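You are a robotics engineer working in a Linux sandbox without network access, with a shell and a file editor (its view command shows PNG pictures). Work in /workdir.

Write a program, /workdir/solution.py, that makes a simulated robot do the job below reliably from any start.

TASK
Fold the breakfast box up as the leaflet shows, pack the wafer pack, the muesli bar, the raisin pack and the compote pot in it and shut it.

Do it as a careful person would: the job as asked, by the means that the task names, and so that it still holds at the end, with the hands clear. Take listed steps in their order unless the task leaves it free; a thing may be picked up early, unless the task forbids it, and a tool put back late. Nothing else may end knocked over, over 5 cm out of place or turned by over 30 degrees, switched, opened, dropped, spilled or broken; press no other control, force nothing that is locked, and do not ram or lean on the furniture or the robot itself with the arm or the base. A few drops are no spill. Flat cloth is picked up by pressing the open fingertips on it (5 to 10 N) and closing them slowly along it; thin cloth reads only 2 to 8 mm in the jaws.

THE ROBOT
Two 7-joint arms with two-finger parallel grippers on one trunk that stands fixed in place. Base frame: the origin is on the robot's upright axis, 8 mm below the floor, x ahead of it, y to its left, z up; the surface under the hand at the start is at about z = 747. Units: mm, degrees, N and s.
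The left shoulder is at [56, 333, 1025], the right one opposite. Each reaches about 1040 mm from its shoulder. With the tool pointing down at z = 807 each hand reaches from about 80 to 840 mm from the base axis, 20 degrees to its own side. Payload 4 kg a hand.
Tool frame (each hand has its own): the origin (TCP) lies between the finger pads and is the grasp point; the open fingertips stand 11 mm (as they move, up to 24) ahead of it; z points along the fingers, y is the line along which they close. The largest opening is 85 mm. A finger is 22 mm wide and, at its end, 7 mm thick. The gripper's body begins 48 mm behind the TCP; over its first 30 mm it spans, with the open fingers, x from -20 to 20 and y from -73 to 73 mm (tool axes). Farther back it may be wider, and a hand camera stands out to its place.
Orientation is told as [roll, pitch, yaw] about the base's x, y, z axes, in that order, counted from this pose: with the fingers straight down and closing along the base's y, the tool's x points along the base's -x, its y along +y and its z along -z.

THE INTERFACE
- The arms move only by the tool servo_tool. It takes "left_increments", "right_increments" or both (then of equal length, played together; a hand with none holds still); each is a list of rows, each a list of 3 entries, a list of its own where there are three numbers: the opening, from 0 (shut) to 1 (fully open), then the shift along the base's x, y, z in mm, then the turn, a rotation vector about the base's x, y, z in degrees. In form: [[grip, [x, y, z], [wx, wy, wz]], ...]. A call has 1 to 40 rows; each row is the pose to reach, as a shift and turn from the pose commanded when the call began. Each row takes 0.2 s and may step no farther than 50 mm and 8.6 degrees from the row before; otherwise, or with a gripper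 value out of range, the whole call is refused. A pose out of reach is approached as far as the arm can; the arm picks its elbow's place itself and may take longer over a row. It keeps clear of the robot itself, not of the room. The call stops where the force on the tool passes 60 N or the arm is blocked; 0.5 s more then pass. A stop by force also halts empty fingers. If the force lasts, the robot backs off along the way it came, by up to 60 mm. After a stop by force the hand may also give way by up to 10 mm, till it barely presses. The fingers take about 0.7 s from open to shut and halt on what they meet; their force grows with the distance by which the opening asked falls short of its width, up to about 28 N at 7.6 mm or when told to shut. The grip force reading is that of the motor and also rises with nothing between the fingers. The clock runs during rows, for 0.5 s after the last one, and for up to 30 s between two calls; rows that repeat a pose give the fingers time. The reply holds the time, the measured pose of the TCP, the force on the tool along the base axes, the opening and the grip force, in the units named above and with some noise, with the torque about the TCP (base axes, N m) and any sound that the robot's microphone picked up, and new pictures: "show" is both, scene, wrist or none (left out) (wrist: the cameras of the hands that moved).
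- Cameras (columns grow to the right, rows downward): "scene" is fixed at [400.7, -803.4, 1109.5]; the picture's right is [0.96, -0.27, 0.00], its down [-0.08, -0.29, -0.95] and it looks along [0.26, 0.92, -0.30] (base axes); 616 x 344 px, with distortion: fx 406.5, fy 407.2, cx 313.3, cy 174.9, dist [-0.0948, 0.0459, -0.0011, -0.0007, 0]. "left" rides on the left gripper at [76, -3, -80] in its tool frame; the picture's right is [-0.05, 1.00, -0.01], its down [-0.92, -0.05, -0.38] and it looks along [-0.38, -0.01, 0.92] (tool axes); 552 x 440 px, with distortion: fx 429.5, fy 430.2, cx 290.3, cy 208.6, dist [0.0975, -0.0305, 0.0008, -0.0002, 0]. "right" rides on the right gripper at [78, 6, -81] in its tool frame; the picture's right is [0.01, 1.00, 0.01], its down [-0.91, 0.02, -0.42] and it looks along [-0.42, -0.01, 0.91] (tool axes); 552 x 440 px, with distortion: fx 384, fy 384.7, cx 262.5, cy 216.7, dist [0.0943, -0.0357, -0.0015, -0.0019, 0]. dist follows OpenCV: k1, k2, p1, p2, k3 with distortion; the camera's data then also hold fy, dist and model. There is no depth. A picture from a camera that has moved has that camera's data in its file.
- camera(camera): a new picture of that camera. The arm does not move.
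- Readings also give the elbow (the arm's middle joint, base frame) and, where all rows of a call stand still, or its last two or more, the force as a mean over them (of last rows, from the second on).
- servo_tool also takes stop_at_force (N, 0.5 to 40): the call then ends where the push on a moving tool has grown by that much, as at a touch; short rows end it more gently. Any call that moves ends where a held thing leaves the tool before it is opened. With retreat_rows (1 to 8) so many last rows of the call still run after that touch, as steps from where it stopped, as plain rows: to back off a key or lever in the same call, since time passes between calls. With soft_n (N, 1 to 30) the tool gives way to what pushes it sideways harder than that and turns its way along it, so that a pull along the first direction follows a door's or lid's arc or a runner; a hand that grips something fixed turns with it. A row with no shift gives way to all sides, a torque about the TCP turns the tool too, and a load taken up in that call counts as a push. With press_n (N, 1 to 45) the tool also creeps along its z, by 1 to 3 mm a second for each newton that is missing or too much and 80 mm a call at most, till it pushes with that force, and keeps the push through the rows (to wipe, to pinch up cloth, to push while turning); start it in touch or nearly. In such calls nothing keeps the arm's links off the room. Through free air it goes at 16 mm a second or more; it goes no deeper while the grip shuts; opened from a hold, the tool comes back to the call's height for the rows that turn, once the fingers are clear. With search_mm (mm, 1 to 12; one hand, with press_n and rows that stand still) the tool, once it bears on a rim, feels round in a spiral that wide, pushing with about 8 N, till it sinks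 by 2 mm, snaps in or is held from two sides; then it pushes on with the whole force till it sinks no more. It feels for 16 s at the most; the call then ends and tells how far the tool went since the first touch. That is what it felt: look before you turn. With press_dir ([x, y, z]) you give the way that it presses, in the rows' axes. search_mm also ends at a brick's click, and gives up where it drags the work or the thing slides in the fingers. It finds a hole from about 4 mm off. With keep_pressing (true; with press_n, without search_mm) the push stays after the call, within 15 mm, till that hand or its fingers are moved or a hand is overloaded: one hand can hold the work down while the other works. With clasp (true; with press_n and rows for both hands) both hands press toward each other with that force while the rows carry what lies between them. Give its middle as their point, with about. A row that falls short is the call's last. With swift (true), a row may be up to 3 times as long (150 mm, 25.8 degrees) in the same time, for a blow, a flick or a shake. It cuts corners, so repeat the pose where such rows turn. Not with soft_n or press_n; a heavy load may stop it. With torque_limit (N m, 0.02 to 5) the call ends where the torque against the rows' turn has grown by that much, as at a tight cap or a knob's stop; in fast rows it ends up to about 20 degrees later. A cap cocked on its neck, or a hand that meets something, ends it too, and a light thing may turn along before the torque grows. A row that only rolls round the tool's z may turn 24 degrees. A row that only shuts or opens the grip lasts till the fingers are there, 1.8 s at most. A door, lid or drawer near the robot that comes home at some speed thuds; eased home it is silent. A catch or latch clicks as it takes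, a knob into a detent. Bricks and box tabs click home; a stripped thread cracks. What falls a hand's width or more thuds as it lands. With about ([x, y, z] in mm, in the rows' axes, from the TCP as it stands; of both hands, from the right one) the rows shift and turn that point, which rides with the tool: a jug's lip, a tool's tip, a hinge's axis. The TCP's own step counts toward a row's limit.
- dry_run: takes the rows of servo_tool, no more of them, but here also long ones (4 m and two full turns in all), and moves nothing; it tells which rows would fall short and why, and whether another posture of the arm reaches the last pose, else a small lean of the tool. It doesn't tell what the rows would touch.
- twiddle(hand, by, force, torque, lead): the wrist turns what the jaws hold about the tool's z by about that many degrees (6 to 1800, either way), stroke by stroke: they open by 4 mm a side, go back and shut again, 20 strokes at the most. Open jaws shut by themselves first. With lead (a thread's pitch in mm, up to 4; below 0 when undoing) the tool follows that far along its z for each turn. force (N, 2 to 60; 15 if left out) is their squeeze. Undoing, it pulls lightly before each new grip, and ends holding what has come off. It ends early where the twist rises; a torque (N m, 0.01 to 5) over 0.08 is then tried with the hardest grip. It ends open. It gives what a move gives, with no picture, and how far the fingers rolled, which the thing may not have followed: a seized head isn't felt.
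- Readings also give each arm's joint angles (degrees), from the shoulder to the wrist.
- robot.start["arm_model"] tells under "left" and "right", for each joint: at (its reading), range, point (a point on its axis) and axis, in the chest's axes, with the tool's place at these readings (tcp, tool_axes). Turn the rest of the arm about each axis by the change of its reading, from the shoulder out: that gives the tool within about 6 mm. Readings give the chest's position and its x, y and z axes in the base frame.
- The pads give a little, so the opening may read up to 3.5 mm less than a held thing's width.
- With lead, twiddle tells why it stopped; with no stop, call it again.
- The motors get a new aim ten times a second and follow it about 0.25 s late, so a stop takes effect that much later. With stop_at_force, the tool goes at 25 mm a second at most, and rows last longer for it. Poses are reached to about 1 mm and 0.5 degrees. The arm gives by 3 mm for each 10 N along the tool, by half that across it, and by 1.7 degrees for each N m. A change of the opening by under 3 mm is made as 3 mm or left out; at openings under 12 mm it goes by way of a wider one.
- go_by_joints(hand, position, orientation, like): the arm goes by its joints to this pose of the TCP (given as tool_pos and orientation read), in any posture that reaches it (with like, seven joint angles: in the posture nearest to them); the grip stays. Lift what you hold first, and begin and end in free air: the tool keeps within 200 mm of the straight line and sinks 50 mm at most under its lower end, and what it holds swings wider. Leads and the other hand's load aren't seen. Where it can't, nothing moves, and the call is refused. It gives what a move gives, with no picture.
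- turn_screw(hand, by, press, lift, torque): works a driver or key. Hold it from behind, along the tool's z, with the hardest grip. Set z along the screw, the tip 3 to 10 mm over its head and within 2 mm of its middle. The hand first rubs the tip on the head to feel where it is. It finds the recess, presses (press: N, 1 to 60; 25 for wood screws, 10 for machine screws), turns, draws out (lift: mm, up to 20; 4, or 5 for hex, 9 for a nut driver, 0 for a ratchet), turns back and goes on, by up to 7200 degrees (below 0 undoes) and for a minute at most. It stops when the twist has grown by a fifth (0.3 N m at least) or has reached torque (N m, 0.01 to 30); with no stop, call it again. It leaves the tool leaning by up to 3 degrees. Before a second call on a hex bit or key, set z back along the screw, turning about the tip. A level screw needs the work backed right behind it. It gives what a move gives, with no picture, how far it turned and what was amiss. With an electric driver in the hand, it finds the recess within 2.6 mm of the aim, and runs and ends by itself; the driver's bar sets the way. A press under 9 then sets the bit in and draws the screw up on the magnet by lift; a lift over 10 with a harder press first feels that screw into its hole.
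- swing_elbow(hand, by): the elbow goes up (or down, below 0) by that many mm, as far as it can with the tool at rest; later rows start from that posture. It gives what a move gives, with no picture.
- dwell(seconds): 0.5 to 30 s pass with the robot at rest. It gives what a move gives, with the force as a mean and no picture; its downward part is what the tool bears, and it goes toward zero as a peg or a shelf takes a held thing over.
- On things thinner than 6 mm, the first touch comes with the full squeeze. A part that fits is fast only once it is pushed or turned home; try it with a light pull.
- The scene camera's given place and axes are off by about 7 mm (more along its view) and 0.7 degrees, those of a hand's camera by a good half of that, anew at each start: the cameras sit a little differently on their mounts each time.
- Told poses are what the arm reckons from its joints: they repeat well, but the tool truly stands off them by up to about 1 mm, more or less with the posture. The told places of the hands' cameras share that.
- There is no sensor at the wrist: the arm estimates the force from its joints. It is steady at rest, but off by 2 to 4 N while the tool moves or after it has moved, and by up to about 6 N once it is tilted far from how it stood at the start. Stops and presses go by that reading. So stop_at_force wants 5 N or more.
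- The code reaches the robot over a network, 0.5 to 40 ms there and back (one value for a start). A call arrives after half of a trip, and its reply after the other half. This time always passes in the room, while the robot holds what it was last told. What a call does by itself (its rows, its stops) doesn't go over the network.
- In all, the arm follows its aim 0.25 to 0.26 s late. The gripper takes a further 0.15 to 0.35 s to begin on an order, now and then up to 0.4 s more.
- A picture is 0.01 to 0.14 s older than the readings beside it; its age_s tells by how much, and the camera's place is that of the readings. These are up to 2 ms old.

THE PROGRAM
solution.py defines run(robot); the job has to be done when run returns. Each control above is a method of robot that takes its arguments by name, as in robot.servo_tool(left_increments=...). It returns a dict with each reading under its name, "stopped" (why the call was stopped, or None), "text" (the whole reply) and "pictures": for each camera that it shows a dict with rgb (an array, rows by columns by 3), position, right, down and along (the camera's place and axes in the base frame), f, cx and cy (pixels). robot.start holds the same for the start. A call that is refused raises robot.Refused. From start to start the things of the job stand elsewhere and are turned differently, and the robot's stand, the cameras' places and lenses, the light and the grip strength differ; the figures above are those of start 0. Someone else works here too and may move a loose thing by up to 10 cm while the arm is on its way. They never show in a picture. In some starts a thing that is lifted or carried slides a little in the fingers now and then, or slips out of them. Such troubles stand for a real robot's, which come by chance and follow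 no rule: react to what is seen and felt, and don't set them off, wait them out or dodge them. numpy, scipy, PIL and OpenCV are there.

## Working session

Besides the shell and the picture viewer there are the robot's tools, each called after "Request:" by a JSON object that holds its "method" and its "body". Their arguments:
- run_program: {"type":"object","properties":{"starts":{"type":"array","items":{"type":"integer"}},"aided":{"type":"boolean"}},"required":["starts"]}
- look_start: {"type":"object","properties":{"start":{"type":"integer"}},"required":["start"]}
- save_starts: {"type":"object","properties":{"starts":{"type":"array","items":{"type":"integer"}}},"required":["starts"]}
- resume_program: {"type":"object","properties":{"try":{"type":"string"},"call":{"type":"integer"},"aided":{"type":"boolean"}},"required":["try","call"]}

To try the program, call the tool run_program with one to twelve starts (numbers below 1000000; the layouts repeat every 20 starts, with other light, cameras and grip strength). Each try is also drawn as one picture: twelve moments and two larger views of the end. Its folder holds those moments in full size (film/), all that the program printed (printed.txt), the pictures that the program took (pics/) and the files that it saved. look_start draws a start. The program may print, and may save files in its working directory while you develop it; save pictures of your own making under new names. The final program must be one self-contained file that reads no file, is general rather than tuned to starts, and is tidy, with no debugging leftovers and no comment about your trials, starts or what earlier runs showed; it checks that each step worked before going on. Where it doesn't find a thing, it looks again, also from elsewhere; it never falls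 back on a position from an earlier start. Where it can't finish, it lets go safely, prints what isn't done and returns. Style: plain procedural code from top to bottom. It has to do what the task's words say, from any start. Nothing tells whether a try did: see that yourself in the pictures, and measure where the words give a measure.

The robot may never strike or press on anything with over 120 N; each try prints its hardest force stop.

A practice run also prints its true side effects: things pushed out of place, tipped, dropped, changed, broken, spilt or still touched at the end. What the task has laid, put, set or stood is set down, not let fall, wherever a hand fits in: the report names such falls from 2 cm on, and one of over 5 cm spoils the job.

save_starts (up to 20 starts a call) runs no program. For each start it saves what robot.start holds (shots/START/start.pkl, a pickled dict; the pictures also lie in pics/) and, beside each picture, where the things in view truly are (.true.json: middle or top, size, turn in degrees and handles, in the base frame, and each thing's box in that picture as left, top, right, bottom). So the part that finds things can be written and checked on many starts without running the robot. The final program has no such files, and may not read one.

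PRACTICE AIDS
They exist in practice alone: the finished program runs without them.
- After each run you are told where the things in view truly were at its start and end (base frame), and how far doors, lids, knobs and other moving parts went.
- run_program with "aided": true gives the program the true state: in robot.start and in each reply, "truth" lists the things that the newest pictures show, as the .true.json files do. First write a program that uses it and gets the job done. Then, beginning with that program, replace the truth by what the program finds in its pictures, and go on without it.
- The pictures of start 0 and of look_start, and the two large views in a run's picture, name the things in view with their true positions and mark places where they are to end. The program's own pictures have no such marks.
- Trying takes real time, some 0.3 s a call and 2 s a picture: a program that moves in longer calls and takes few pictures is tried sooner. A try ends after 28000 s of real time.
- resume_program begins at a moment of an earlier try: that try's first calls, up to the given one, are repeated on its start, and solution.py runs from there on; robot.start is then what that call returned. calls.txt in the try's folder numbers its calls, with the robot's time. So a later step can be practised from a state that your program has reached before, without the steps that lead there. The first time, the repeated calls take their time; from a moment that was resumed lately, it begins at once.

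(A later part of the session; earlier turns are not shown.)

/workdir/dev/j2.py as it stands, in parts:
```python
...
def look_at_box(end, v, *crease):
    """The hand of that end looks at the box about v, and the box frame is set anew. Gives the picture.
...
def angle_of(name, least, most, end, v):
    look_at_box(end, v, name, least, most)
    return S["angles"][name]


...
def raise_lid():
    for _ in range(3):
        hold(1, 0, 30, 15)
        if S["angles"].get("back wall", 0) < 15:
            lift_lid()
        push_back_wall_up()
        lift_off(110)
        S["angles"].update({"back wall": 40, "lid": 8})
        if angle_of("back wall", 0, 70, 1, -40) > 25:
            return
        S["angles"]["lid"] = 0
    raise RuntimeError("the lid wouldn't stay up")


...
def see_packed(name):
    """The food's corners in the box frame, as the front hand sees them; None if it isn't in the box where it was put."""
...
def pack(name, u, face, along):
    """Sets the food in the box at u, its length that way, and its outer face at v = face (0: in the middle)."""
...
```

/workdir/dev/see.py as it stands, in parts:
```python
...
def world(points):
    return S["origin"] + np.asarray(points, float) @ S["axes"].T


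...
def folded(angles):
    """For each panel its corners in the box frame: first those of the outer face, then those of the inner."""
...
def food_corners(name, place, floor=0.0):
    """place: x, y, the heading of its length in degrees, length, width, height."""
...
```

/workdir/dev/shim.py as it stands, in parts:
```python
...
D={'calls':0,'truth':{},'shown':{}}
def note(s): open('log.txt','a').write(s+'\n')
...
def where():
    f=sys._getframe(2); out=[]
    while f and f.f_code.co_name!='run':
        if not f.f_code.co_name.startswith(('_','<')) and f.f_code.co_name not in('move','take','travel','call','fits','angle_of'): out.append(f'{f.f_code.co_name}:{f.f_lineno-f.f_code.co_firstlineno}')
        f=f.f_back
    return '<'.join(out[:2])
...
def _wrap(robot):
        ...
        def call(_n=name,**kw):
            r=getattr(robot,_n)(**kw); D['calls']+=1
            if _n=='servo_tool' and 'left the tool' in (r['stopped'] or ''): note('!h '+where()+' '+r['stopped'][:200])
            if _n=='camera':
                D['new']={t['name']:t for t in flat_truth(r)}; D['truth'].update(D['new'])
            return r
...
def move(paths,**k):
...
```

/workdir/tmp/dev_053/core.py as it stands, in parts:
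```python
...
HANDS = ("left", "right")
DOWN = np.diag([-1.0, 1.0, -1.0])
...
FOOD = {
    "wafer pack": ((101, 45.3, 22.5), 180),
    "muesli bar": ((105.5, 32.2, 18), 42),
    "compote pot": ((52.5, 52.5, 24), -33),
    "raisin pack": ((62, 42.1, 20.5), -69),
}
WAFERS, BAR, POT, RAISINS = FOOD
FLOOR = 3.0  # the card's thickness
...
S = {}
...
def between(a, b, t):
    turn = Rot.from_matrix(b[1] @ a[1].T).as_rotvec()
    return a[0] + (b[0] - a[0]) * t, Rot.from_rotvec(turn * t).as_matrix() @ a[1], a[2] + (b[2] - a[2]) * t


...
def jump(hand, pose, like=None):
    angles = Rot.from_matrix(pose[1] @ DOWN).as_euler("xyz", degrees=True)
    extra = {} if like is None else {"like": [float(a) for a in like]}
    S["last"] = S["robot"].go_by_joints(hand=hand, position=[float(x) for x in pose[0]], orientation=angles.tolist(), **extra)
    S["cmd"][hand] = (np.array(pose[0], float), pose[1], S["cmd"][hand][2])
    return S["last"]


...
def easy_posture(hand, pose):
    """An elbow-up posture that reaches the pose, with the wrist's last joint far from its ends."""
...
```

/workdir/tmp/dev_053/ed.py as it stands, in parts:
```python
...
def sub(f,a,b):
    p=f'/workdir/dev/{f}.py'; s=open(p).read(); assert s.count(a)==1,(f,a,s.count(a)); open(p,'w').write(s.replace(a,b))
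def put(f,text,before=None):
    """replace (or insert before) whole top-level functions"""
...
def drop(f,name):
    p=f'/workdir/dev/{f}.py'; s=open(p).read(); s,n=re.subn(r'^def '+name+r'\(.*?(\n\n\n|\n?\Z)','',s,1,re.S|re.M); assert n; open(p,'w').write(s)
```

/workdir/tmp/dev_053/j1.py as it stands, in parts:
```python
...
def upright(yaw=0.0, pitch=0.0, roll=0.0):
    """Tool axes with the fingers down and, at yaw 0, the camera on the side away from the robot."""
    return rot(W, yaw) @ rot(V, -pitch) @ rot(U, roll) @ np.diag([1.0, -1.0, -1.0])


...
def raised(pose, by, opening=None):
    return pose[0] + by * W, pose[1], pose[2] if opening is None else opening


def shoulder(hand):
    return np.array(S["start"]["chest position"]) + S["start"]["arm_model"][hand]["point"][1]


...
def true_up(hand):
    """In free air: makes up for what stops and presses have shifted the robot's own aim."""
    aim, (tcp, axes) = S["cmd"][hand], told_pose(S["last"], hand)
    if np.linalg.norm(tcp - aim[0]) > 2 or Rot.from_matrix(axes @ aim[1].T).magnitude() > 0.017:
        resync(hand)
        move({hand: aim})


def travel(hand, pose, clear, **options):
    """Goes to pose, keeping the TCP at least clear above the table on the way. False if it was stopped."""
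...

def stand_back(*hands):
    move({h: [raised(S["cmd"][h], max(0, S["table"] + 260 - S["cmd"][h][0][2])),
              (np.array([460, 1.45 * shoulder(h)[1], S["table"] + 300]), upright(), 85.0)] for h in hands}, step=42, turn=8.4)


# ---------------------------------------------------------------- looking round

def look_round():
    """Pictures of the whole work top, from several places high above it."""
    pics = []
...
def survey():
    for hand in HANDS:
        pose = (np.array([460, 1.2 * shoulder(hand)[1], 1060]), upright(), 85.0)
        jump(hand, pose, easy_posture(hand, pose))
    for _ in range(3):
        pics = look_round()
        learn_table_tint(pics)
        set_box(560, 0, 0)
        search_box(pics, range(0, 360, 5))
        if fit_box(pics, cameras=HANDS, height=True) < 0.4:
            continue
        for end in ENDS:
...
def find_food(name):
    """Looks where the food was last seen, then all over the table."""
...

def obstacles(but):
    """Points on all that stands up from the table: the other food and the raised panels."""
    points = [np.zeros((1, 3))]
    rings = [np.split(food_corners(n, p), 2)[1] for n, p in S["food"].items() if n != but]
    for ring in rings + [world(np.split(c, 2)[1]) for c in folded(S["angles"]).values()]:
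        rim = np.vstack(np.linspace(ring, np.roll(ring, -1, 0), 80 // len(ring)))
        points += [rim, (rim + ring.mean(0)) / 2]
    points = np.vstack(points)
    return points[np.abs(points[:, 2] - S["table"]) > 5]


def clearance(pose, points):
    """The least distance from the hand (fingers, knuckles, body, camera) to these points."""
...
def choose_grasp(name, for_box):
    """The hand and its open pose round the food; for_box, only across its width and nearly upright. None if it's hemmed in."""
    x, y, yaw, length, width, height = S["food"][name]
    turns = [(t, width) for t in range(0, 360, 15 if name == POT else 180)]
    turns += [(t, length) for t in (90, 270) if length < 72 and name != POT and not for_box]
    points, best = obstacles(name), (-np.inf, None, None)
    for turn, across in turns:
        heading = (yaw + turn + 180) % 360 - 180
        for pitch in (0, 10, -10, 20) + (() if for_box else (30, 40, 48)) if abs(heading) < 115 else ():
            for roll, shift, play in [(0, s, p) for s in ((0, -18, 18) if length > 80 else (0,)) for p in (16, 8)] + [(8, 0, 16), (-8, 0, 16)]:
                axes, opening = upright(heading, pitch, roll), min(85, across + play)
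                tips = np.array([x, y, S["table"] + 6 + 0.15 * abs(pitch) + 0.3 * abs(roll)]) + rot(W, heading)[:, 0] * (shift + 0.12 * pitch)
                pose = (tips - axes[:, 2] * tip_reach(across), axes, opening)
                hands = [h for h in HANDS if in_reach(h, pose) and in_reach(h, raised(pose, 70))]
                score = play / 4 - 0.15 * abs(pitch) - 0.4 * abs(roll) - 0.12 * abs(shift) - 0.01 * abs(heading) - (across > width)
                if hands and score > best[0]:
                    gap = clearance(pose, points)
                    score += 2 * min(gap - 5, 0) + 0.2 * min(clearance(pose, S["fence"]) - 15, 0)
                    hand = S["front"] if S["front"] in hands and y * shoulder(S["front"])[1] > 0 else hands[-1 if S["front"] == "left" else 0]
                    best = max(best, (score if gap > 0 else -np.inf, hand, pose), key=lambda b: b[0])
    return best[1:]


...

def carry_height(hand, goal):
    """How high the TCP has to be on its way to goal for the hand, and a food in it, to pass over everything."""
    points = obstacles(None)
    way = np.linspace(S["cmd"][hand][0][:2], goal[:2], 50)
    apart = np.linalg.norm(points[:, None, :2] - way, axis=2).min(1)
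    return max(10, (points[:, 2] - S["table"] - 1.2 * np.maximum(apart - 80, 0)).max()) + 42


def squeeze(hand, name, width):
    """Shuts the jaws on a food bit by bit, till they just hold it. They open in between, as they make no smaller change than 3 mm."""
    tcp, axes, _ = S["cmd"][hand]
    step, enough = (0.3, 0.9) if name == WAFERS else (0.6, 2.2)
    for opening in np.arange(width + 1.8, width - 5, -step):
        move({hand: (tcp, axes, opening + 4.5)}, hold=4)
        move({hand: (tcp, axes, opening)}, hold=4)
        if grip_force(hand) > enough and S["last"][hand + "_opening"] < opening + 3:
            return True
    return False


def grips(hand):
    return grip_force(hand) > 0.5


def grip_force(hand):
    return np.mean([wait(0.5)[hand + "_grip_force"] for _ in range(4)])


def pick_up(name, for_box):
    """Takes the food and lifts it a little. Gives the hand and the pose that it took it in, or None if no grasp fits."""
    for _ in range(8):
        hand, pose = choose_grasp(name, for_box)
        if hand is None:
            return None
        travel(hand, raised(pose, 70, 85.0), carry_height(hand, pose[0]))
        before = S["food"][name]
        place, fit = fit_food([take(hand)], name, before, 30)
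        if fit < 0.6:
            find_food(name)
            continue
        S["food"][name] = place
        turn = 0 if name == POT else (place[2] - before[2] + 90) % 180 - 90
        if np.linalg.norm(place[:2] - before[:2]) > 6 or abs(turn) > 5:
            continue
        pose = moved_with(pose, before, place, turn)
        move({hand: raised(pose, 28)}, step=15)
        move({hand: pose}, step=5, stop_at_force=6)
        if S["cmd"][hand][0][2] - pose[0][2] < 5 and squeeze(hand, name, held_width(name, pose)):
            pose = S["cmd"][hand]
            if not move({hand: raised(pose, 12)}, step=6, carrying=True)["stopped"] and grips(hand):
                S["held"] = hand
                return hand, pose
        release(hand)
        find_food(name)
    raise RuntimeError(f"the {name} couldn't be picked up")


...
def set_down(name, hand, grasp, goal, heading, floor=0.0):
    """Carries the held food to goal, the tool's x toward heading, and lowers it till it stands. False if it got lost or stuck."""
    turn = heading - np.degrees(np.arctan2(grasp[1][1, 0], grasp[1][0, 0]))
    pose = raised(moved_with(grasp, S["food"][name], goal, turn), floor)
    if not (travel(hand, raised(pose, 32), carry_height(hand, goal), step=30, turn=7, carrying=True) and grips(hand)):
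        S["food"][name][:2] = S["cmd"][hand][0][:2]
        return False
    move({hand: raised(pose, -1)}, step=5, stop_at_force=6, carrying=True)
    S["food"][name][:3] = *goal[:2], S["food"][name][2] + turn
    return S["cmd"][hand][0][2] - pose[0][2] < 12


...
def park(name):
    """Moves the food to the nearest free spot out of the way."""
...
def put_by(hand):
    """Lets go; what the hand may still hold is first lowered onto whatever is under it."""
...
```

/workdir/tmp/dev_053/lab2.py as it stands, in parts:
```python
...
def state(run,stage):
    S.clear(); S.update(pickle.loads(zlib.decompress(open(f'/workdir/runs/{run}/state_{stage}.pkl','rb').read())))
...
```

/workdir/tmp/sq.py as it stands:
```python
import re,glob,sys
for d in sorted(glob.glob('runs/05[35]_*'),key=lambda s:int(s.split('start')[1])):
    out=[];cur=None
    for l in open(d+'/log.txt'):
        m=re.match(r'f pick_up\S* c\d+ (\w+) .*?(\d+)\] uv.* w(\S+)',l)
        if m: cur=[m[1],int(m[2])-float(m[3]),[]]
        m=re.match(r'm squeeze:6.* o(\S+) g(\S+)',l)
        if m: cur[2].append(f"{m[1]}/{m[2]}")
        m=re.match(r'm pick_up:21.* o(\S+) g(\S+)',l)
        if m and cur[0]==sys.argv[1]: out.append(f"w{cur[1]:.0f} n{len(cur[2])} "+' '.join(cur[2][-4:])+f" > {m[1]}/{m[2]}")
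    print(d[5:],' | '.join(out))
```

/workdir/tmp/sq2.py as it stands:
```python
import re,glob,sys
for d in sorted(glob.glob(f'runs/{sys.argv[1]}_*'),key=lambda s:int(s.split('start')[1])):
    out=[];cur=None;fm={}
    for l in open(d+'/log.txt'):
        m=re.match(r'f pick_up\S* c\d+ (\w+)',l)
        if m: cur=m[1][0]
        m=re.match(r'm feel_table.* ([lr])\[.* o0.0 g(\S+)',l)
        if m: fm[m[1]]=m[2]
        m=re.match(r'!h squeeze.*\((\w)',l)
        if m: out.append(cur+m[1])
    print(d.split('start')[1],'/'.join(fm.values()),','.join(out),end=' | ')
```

View /workdir/tmp/a.png

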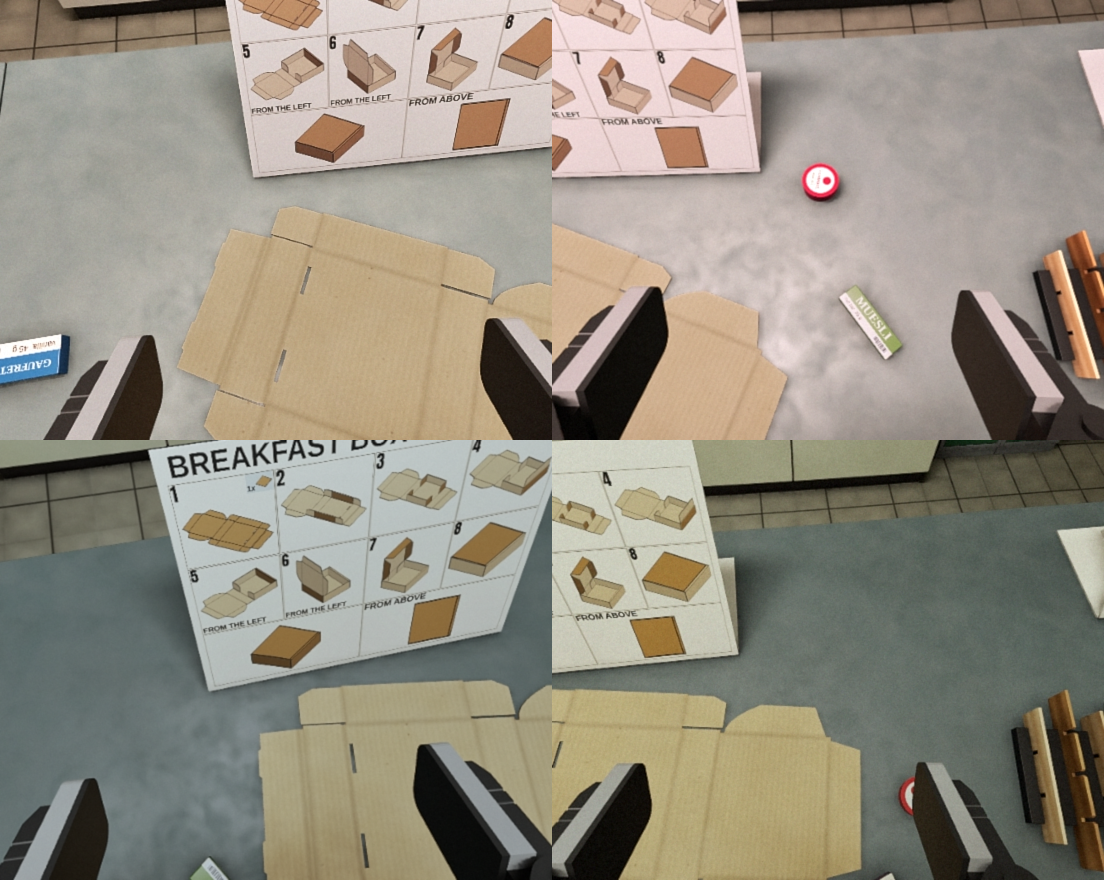

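```bash
cd /workdir && sed -n 424,448p runs/055_start14/log.txt | cut -c1-130; sed -n 378,392p runs/053_start4/log.txt | cut -c1-130; python3 tmp/sq.py compot | cut -c1-200; python3 tmp/sq2.py 'runs/05[35]_*' 2>&1 | cut -c1-60 | head -24
```

```text
f pick_up:8<pack:4 c615 compot q=1.25 [466, -487, 0, 52, 52] uv[-2.8, 364.3] err [-0.0, 0.2] w-1.3
m pick_up:17<pack:4 c616 t=1031 r[-2.4, 364.4, 37.8] F[1, 1, -1] o68.4 g0
m pick_up:18<pack:4 c617 t=1032 r[-2.6, 364.1, 9.7] F[0, 1, 0] o68.4 g0
m squeeze:5<pick_up:19 c618 t=1034 r[-2.5, 364.1, 7.2] F[0, 1, 0] o58.4 g0
m squeeze:6<pick_up:19 c619 t=1036 r[-2.5, 364.1, 6.2] F[0, 1, 0] o53.6 g0
m squeeze:5<pick_up:19 c624 t=1042 r[-2.5, 364.1, 7.1] F[0, 1, 0] o57.6 g0
m squeeze:6<pick_up:19 c625 t=1044 r[-2.5, 364.1, 6.2] F[0, 1, -1] o53.6 g0
m squeeze:5<pick_up:19 c630 t=1050 r[-2.5, 364.1, 7.1] F[0, 1, 0] o57.6 g0
m squeeze:6<pick_up:19 c631 t=1052 r[-2.5, 364.1, 6.0] F[0, 1, 0] o52.4 g0
m squeeze:5<pick_up:19 c636 t=1057 r[-2.5, 364.1, 6.8] F[0, 1, 0] o56.4 g0
m squeeze:6<pick_up:19 c637 t=1059 r[-2.5, 364.1, 5.9] F[0, 1, 0] o52.0 g2
m squeeze:5<pick_up:19 c642 t=1065 r[-2.6, 364.1, 6.6] F[0, 1, 0] o55.6 g0
m squeeze:6<pick_up:19 c643 t=1067 r[-2.5, 364.1, 5.9] F[0, 1, 0] o51.6 g2
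m squeeze:5<pick_up:19 c648 t=1072 r[-2.5, 364.1, 6.7] F[0, 1, -1] o55.2 g0
m squeeze:6<pick_up:19 c649 t=1074 r[-2.5, 364.1, 6.1] F[0, 1, 0] o51.6 g2
m pick_up:21<pack:4 c654 t=1079 r[-3.4, 364.2, 18.2] F[-1, 0, -1] o51.6 g2
m set_down:4<pack:11 c659 t=1087 r[5.4, 17.7, 40.4] F[-1, 0, -1] o50.4 g0
m release:2<put_by:6 c668 t=1097 r[5.7, 17.9, 42.1] F[-2, 0, -1] o59.1 g0
m release:4<put_by:6 c669 t=1098 r[4.7, 18.3, 112.6] F[0, 1, -1] o59.1 g0
m stand_back:1<pack:13 c670 t=1102 r[-9.8, 364.2, 289.1] F[0, 1, -1] o85.2 g0
m look_at_box:16<see_packed:2 c671 t=1104 r[38.4, 97.5, 291.2] F[-2, 2, -2] o85.2 g0
b look_at_box:18<see_packed:2 c672 q=0.88 [491.9, -123.6, 176.4] box[1.1, 0.3, 0.7] -0.4
f see_packed:3<pack:14 c672 compot q=0.22 [485, -120, 0, 56, 56] uv[-7.3, -3.3] err [21.8, 177.1] w3.4
m stand_back:1<find_food:2 c673 t=1107 l[-69.5, -605.9, 289.1] F[-1, 0, 0] o85.2 g0 r[-8.8, 362.4, 288.6] F[0, 0, 0] o85.2 g0
m close_up:5<find_food:7 c674 t=1110 r[7.0, 16.6, 291.0] F[0, 0, -1] o85.2 g0
m squeeze:5<pick_up:19 c556 t=935 l[-1.0, 390.5, 6.0] F[-1, -1, 1] o35.7 g0
!h squeeze:6<pick_up:19 stopped in row 5 (left hand): the held thing left the tool; the commanded pose is now the measured one
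m squeeze:6<pick_up:19 c558 t=938 l[-1.1, 390.5, 5.9] F[0, -1, 1] o31.9 g2
m squeeze:5<pick_up:19 c563 t=944 l[-1.1, 390.5, 6.3] F[0, -1, 1] o36.0 g0
m squeeze:6<pick_up:19 c564 t=946 l[-1.1, 390.5, 5.9] F[-1, -1, 1] o31.6 g2
m pick_up:21<pack:4 c569 t=951 l[-1.3, 390.2, 18.1] F[-1, -1, -1] o31.6 g3
m set_down:4<pack:11 c574 t=959 l[36.3, 0.3, 41.0] F[0, -1, 1] o31.6 g2
!h set_down:7<pack:11 stopped in row 7 (left hand): the held thing left the tool; the commanded pose is now the measured one
m set_down:7<pack:11 c579 t=965 l[37.0, -0.4, 8.4] F[-1, 0, 3] o31.6 g3
!! set_down:7<pack:11 stopped in row 7 (left hand): the held thing left the tool; the commanded pose is now the measured one
m release:2<put_by:6 c580 t=966 l[37.0, -0.4, 9.4] F[-1, 0, 1] o40.9 g0
m release:4<put_by:6 c581 t=968 l[37.0, -0.5, 80.1] F[-2, 0, -2] o40.9 g0
m stand_back:1<pack:13 c582 t=972 l[-41.0, 390.2, 288.6] F[-1, 0, -1] o85.3 g0
m look_at_box:14<see_packed:2 c583 t=974 l[79.1, 94.3, 273.6] F[-1, 0, 0] o85.3 g0
b look_at_box:16<see_packed:2 c584 q=0.74 [517.7, 98.4, 2.5] box[0.3, -0.4, -0.1] -0.5
053_start0 w56 n9 54.8/0 54.4/0 54.0/2 54.0/1 > 54.0/2
053_start1 w52 n8 50.8/0 50.8/1 50.4/1 50.4/2 > 50.4/3 | w52 n8 50.8/0 50.8/1 50.4/1 50.4/4 > 50.4/4
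053_start2 w56 n8 55.8/1 55.8/2 55.8/2 55.4/4 > 55.4/3
053_start3 w56 n8 56.1/0 55.8/1 55.8/0 55.1/2 > 55.1/3
053_start4 w49 n8 48.4/0 48.4/1 48.1/2 48.1/4 > 48.1/3 | w49 n8 48.4/0 48.4/1 48.4/2 48.1/4 > 48.1/3
053_start5 w54 n8 53.6/0 53.6/1 53.6/3 53.2/3 > 53.2/3 | w54 n8 53.6/1 53.6/0 53.6/2 53.2/3 > 53.2/3
053_start6 w55 n9 54.4/0 53.6/0 53.3/2 52.9/4 > 52.9/4
053_start7 w51 n9 50.5/0 49.6/0 49.3/2 49.3/2 > 49.3/2 | w51 n10 49.3/1 49.3/0 49.3/2 48.7/4 > 48.7/3
053_start8 w51 n8 50.4/1 50.4/0 49.9/2 49.9/2 > 49.9/3
053_start9 w55 n9 53.6/1 53.6/1 53.2/2 53.2/3 > 53.2/3 | w55 n9 53.6/2 53.2/2 53.2/1 53.2/3 > 53.2/3
055_start10 w50 n8 49.2/0 48.8/0 48.8/2 48.3/3 > 48.3/4
055_start11 w52 n9 52.2/0 51.4/2 51.4/2 51.1/3 > 51.1/3
055_start12 w49 n6 48.4/0 47.9/2 48.4/1 47.6/4 > 47.6/4
055_start13 w50 n9 48.8/0 48.8/0 48.4/1 48.0/3 > 48.0/2
055_start14 w53 n7 52.0/1 51.6/2 51.6/2 51.6/2 > 51.6/2 | w53 n6 52.4/0 52.0/2 51.6/2 51.6/2 > 51.6/2 | w53 n12 52.4/0 51.6/1 51.2/1 51.2/2 > 51.2/2
055_start15 w49 n9 49.0/0 48.2/1 48.2/2 47.9/4 > 47.9/4 | w49 n9 49.0/0 48.2/1 48.2/2 48.2/2 > 47.9/2
055_start16 w53 n7 52.4/1 52.4/2 52.4/2 52.1/4 > 52.1/4
055_start17 w49 n8 48.4/0 48.1/1 48.1/2 48.1/2 > 48.1/2
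055_start18 w50 n10 48.7/0 48.7/2 48.7/2 48.4/3 > 48.4/3 | w50 n10 48.7/0 48.7/2 48.7/2 48.4/2 > 48.4/3
055_start19 w52 n9 52.0/2 52.0/2 52.0/3 52.0/4 > 51.5/3 | w52 n8 52.0/1 52.0/1 52.0/1 52.0/3 > 52.0/3
```

```bash
cd /workdir && cp -r dev tmp/dev_057 && cat dev/ed.py && python3 - <<'E'
import sys; sys.path.insert(0,'dev')
from ed import *
put('j1','''def stand_back(*hands):
    """Takes the hands high up to their own sides, and unwinds an arm that has got twisted."""
    poses = {h: (np.array([460, 1.45 * shoulder(h)[1], S["table"] + 300]), upright(), 85.0) for h in hands}
    move({h: [raised(S["cmd"][h], max(0, S["table"] + 260 - S["cmd"][h][0][2])), poses[h]] for h in hands}, step=42, turn=8.4)
    for hand, pose in poses.items():
        posture = easy_posture(hand, pose)
        if np.abs(posture - S["last"][hand + "_joint angles"]).max() > 60:
            jump(hand, pose, posture)
''')
put('j1','''def obstacles(but):
    """Points on and under all that stands up from the table, the other food and the raised panels, with some height to spare."""
    points = [np.zeros((1, 3))]
    rings = [np.split(food_corners(n, p), 2)[1] for n, p in S["food"].items() if n != but]
    for ring in rings + [world(np.split(c, 2)[1]) for c in folded(S["angles"]).values()]:
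        rim = np.vstack(np.linspace(ring, np.roll(ring, -1, 0), 80 // len(ring)))
        for x, y, z in np.vstack([rim, (rim + ring.mean(0)) / 2]):
            points += [(x, y, S["table"] + w) for w in np.arange(1.15 * (z - S["table"]), 5, -35)]
    return np.vstack(points)
''')
drop('j1','carry_height')
put('j1','''def pass_over(hand, pose, **options):
    """Goes to pose just so high that the hand, and a food in it, clear everything. False if it was stopped."""
    points, way = obstacles(None), []
    for t in np.linspace(0, 1, int(np.linalg.norm(pose[0] - S["cmd"][hand][0]) / 28) + 2):
        at = between(S["cmd"][hand], pose, t)
        apart = np.linalg.norm(points[:, :2] - at[0][:2], axis=1)
        clear = max(S["table"] + 10, (points[:, 2] - 1.2 * np.maximum(apart - 90, 0)).max()) + 40
        way.append(raised(at, max(0, clear - at[0][2])))
    if move({hand: way + [pose]}, **options)["stopped"]:
        return False
    true_up(hand)
    return True
''','squeeze')
put('j1','''def squeeze(hand, name, width):
    """Shuts the jaws on a food bit by bit, till they just hold it. They open in between, as they make no smaller change than 3 mm."""
    tcp, axes, _ = S["cmd"][hand]
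    step, enough = (0.6, 2.2) if name == POT else (0.35, 0.8)
    for opening in np.arange(width + 1.8, width - 5, -step):
        move({hand: (tcp, axes, opening + 4.5)}, hold=4)
        move({hand: (tcp, axes, opening)}, hold=4, carrying=True)
        if S["last"][hand + "_grip_force"] > 0.1 and grip_force(hand) > enough and S["last"][hand + "_opening"] < opening + 3:
            return True
    return False
''')
put('j1','''def grips(hand):
    return grip_force(hand) > 0.25
''')
sub('j1','for _ in range(4)])','for _ in range(6)])')
sub('j1','travel(hand, raised(pose, 70, 85.0), carry_height(hand, pose[0]))','pass_over(hand, raised(pose, 70, 85.0))')
sub('j1','travel(hand, raised(pose, 32), carry_height(hand, goal), step=30, turn=7, carrying=True)','pass_over(hand, raised(pose, 32), carrying=True)')
sub('j1','gap = clearance(pose, points)','gap = min(clearance(pose, points), clearance(raised(pose, 70, 85.0), points))')
sub('j2','''        if angle_of("back wall", 0, 70, 1, -40) > 25:
''','''        if angle_of("back wall", 0, 70, 1, -40) > 25:
            S["locked"].append("back wall")
''')
E
./F squeeze pack jump
```

```text
import re
def sub(f,a,b):
    p=f'/workdir/dev/{f}.py'; s=open(p).read(); assert s.count(a)==1,(f,a,s.count(a)); open(p,'w').write(s.replace(a,b))
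def put(f,text,before=None):
    """replace (or insert before) whole top-level functions"""
    p=f'/workdir/dev/{f}.py'; s=open(p).read()
    for part in re.split(r'\n\n\n(?=def )',text.strip('\n')):
        name=re.match(r'def (\w+)',part).group(1)
        m=re.search(r'^def '+name+r'\(.*?(?=\n\n\n|\n?\Z)',s,re.S|re.M)
        if m: s=s[:m.start()]+part+s[m.end():]
        elif before: i=s.index('def '+before+'('); s=s[:i]+part+'\n\n\n'+s[i:]
        else: s=s.rstrip('\n')+'\n\n\n'+part+'\n'
    open(p,'w').write(s)
def drop(f,name):
    p=f'/workdir/dev/{f}.py'; s=open(p).read(); s,n=re.subn(r'^def '+name+r'\(.*?(\n\n\n|\n?\Z)','',s,1,re.S|re.M); assert n; open(p,'w').write(s)
def squeeze(hand, name, width):
    """Shuts the jaws on a food bit by bit, till they just hold it. They open in between, as they make no smaller change than 3 mm."""
    tcp, axes, _ = S["cmd"][hand]
    step, enough = (0.6, 2.2) if name == POT else (0.35, 0.8)
    for opening in np.arange(width + 1.8, width - 5, -step):
        move({hand: (tcp, axes, opening + 4.5)}, hold=4)
        move({hand: (tcp, axes, opening)}, hold=4, carrying=True)
        if S["last"][hand + "_grip_force"] > 0.1 and grip_force(hand) > enough and S["last"][hand + "_opening"] < opening + 3:
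            return True
    return False

def pack(name, u, face, along):
    """Sets the food in the box at u, its length that way, and its outer face at v = face (0: in the middle)."""
    for _ in range(6):
        stand_back(*HANDS)
        taken = pick_up(name, True)
        if taken is None:
            if not park(name):
                break
            continue
        hand, grasp = taken
        goal, x = world([u, face - np.sign(face) * S["food"][name][4] / 2, 0]), S["axes"] @ along
        stands = set_down(name, hand, grasp, goal, np.degrees(np.arctan2(x[1], x[0])), FLOOR)
        put_by(hand)
        stand_back(hand)
        if see_packed(name) is not None and stands:
            return
        find_food(name)
    raise RuntimeError(f"the {name} couldn't be set in the box")

def jump(hand, pose, like=None):
    angles = Rot.from_matrix(pose[1] @ DOWN).as_euler("xyz", degrees=True)
    extra = {} if like is None else {"like": [float(a) for a in like]}
    S["last"] = S["robot"].go_by_joints(hand=hand, position=[float(x) for x in pose[0]], orientation=angles.tolist(), **extra)
    S["cmd"][hand] = (np.array(pose[0], float), pose[1], S["cmd"][hand][2])
    return S["last"]
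```

```bash
cd /workdir && python3 - <<'E'
import sys; sys.path.insert(0,'dev')
from ed import *
put('core','''def unwind(hand, pose):
    """Goes to pose by the joints, into an easy posture; where that is refused, the arm stays as it is."""
    angles = Rot.from_matrix(pose[1] @ DOWN).as_euler("xyz", degrees=True)
    try:
        S["last"] = S["robot"].go_by_joints(hand=hand, position=pose[0].tolist(), orientation=angles.tolist(), like=easy_posture(hand, pose).tolist())
    except S["robot"].Refused:
        return
    S["cmd"][hand] = (*pose[:2], S["cmd"][hand][2])
''','pushing')
drop('core','jump')
sub('j1','''        posture = easy_posture(hand, pose)
        if np.abs(posture - S["last"][hand + "_joint angles"]).max() > 60:
            jump(hand, pose, posture)''','''        if np.abs(easy_posture(hand, pose) - S["last"][hand + "_joint angles"]).max() > 60:
            unwind(hand, pose)''')
sub('j1','''        pose = (np.array([460, 1.2 * shoulder(hand)[1], 1060]), upright(), 85.0)
        jump(hand, pose, easy_posture(hand, pose))''','''        unwind(hand, (np.array([460, 1.2 * shoulder(hand)[1], 1060]), upright(), 85.0))''')
put('j2','''def pack(name, u, face, along):
    """Sets the food in the box at u, its length that way, and its outer face at v = face (0: in the middle)."""
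    for attempt in range(7):
        stand_back(*HANDS)
        taken = pick_up(name, True)
        if taken is None:
            if not park(name):
                break
            look_at_box(1, 0)
            continue
        hand, grasp = taken
        goal, x = [u, face - np.sign(face) * S["food"][name][4] / 2, 0], S["axes"] @ along
        stands = set_down(name, hand, grasp, world(goal), np.degrees(np.arctan2(x[1], x[0])), FLOOR)
        put_by(hand)
        stand_back(hand)
        corners = see_packed(name)
        if corners is None:
            find_food(name)
        elif stands and np.linalg.norm((corners.mean(0) - goal)[:2]) < 14 + 3 * attempt or choose_grasp(name, False)[0] is None:
            return
    raise RuntimeError(f"the {name} couldn't be set in the box")
''')
sub('shim',"            if _n=='camera':","            if _n=='go_by_joints': note(f\"j {where()} c{D['calls']} {kw['hand']} {S['last'][kw['hand']+'_joint angles']} > {r[kw['hand']+'_joint angles']} {r['stopped']}\")\n            if _n=='camera':")
E
./M && python3 - <<'E'
import sys,time; sys.path.insert(0,'/workdir/dev')
from lab2 import *
for run in ('055_start13','055_start14','055_start10'):
    state(run,'raise_lid')
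    for n in FOOD:
        t=time.time(); h,p=choose_grasp(n,True); print(run,n,h,None if p is None else (p[0].round(),p[1][:,0].round(2),p[2].round()),len(obstacles(n)),round(time.time()-t,2))
state('055_start14','raise_lid'); S['food'][BAR][:3]=649,142,302; h,p=choose_grasp(BAR,True); print(h,p)
E
```

```text
055_start13 wafer pack left (array([464., 482., 777.]), array([1., 0., 0.]), np.float64(59.0)) 5351 0.03
055_start13 muesli bar left (array([700., 484., 778.]), array([1., 0., 0.]), np.float64(49.0)) 5351 0.03
055_start13 compote pot right (array([ 544., -446.,  776.]), array([1., 0., 0.]), np.float64(66.0)) 5351 0.04
055_start13 raisin pack None None 5351 0.02
055_start14 wafer pack left (array([510., 446., 767.]), array([1., 0., 0.]), np.float64(59.0)) 5268 0.03
055_start14 muesli bar left (array([786., 448., 770.]), array([ 0.95, -0.25,  0.17]), np.float64(46.0)) 5268 0.03
055_start14 compote pot right (array([ 466., -486.,  766.]), array([1., 0., 0.]), np.float64(68.0)) 5268 0.04
055_start14 raisin pack right (array([ 677., -411.,  768.]), array([ 0.39, -0.92,  0.  ]), np.float64(55.0)) 5268 0.03
055_start10 wafer pack left (array([364., 486., 775.]), array([1., 0., 0.]), np.float64(62.0)) 5326 0.03
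055_start10 muesli bar left (array([692., 264., 777.]), array([1., 0., 0.]), np.float64(45.0)) 5326 0.03
055_start10 compote pot right (array([ 463., -475.,  774.]), array([1., 0., 0.]), np.float64(67.0)) 5326 0.04
055_start10 raisin pack right (array([ 372., -468.,  775.]), array([1., 0., 0.]), np.float64(59.0)) 5326 0.03
None None
```

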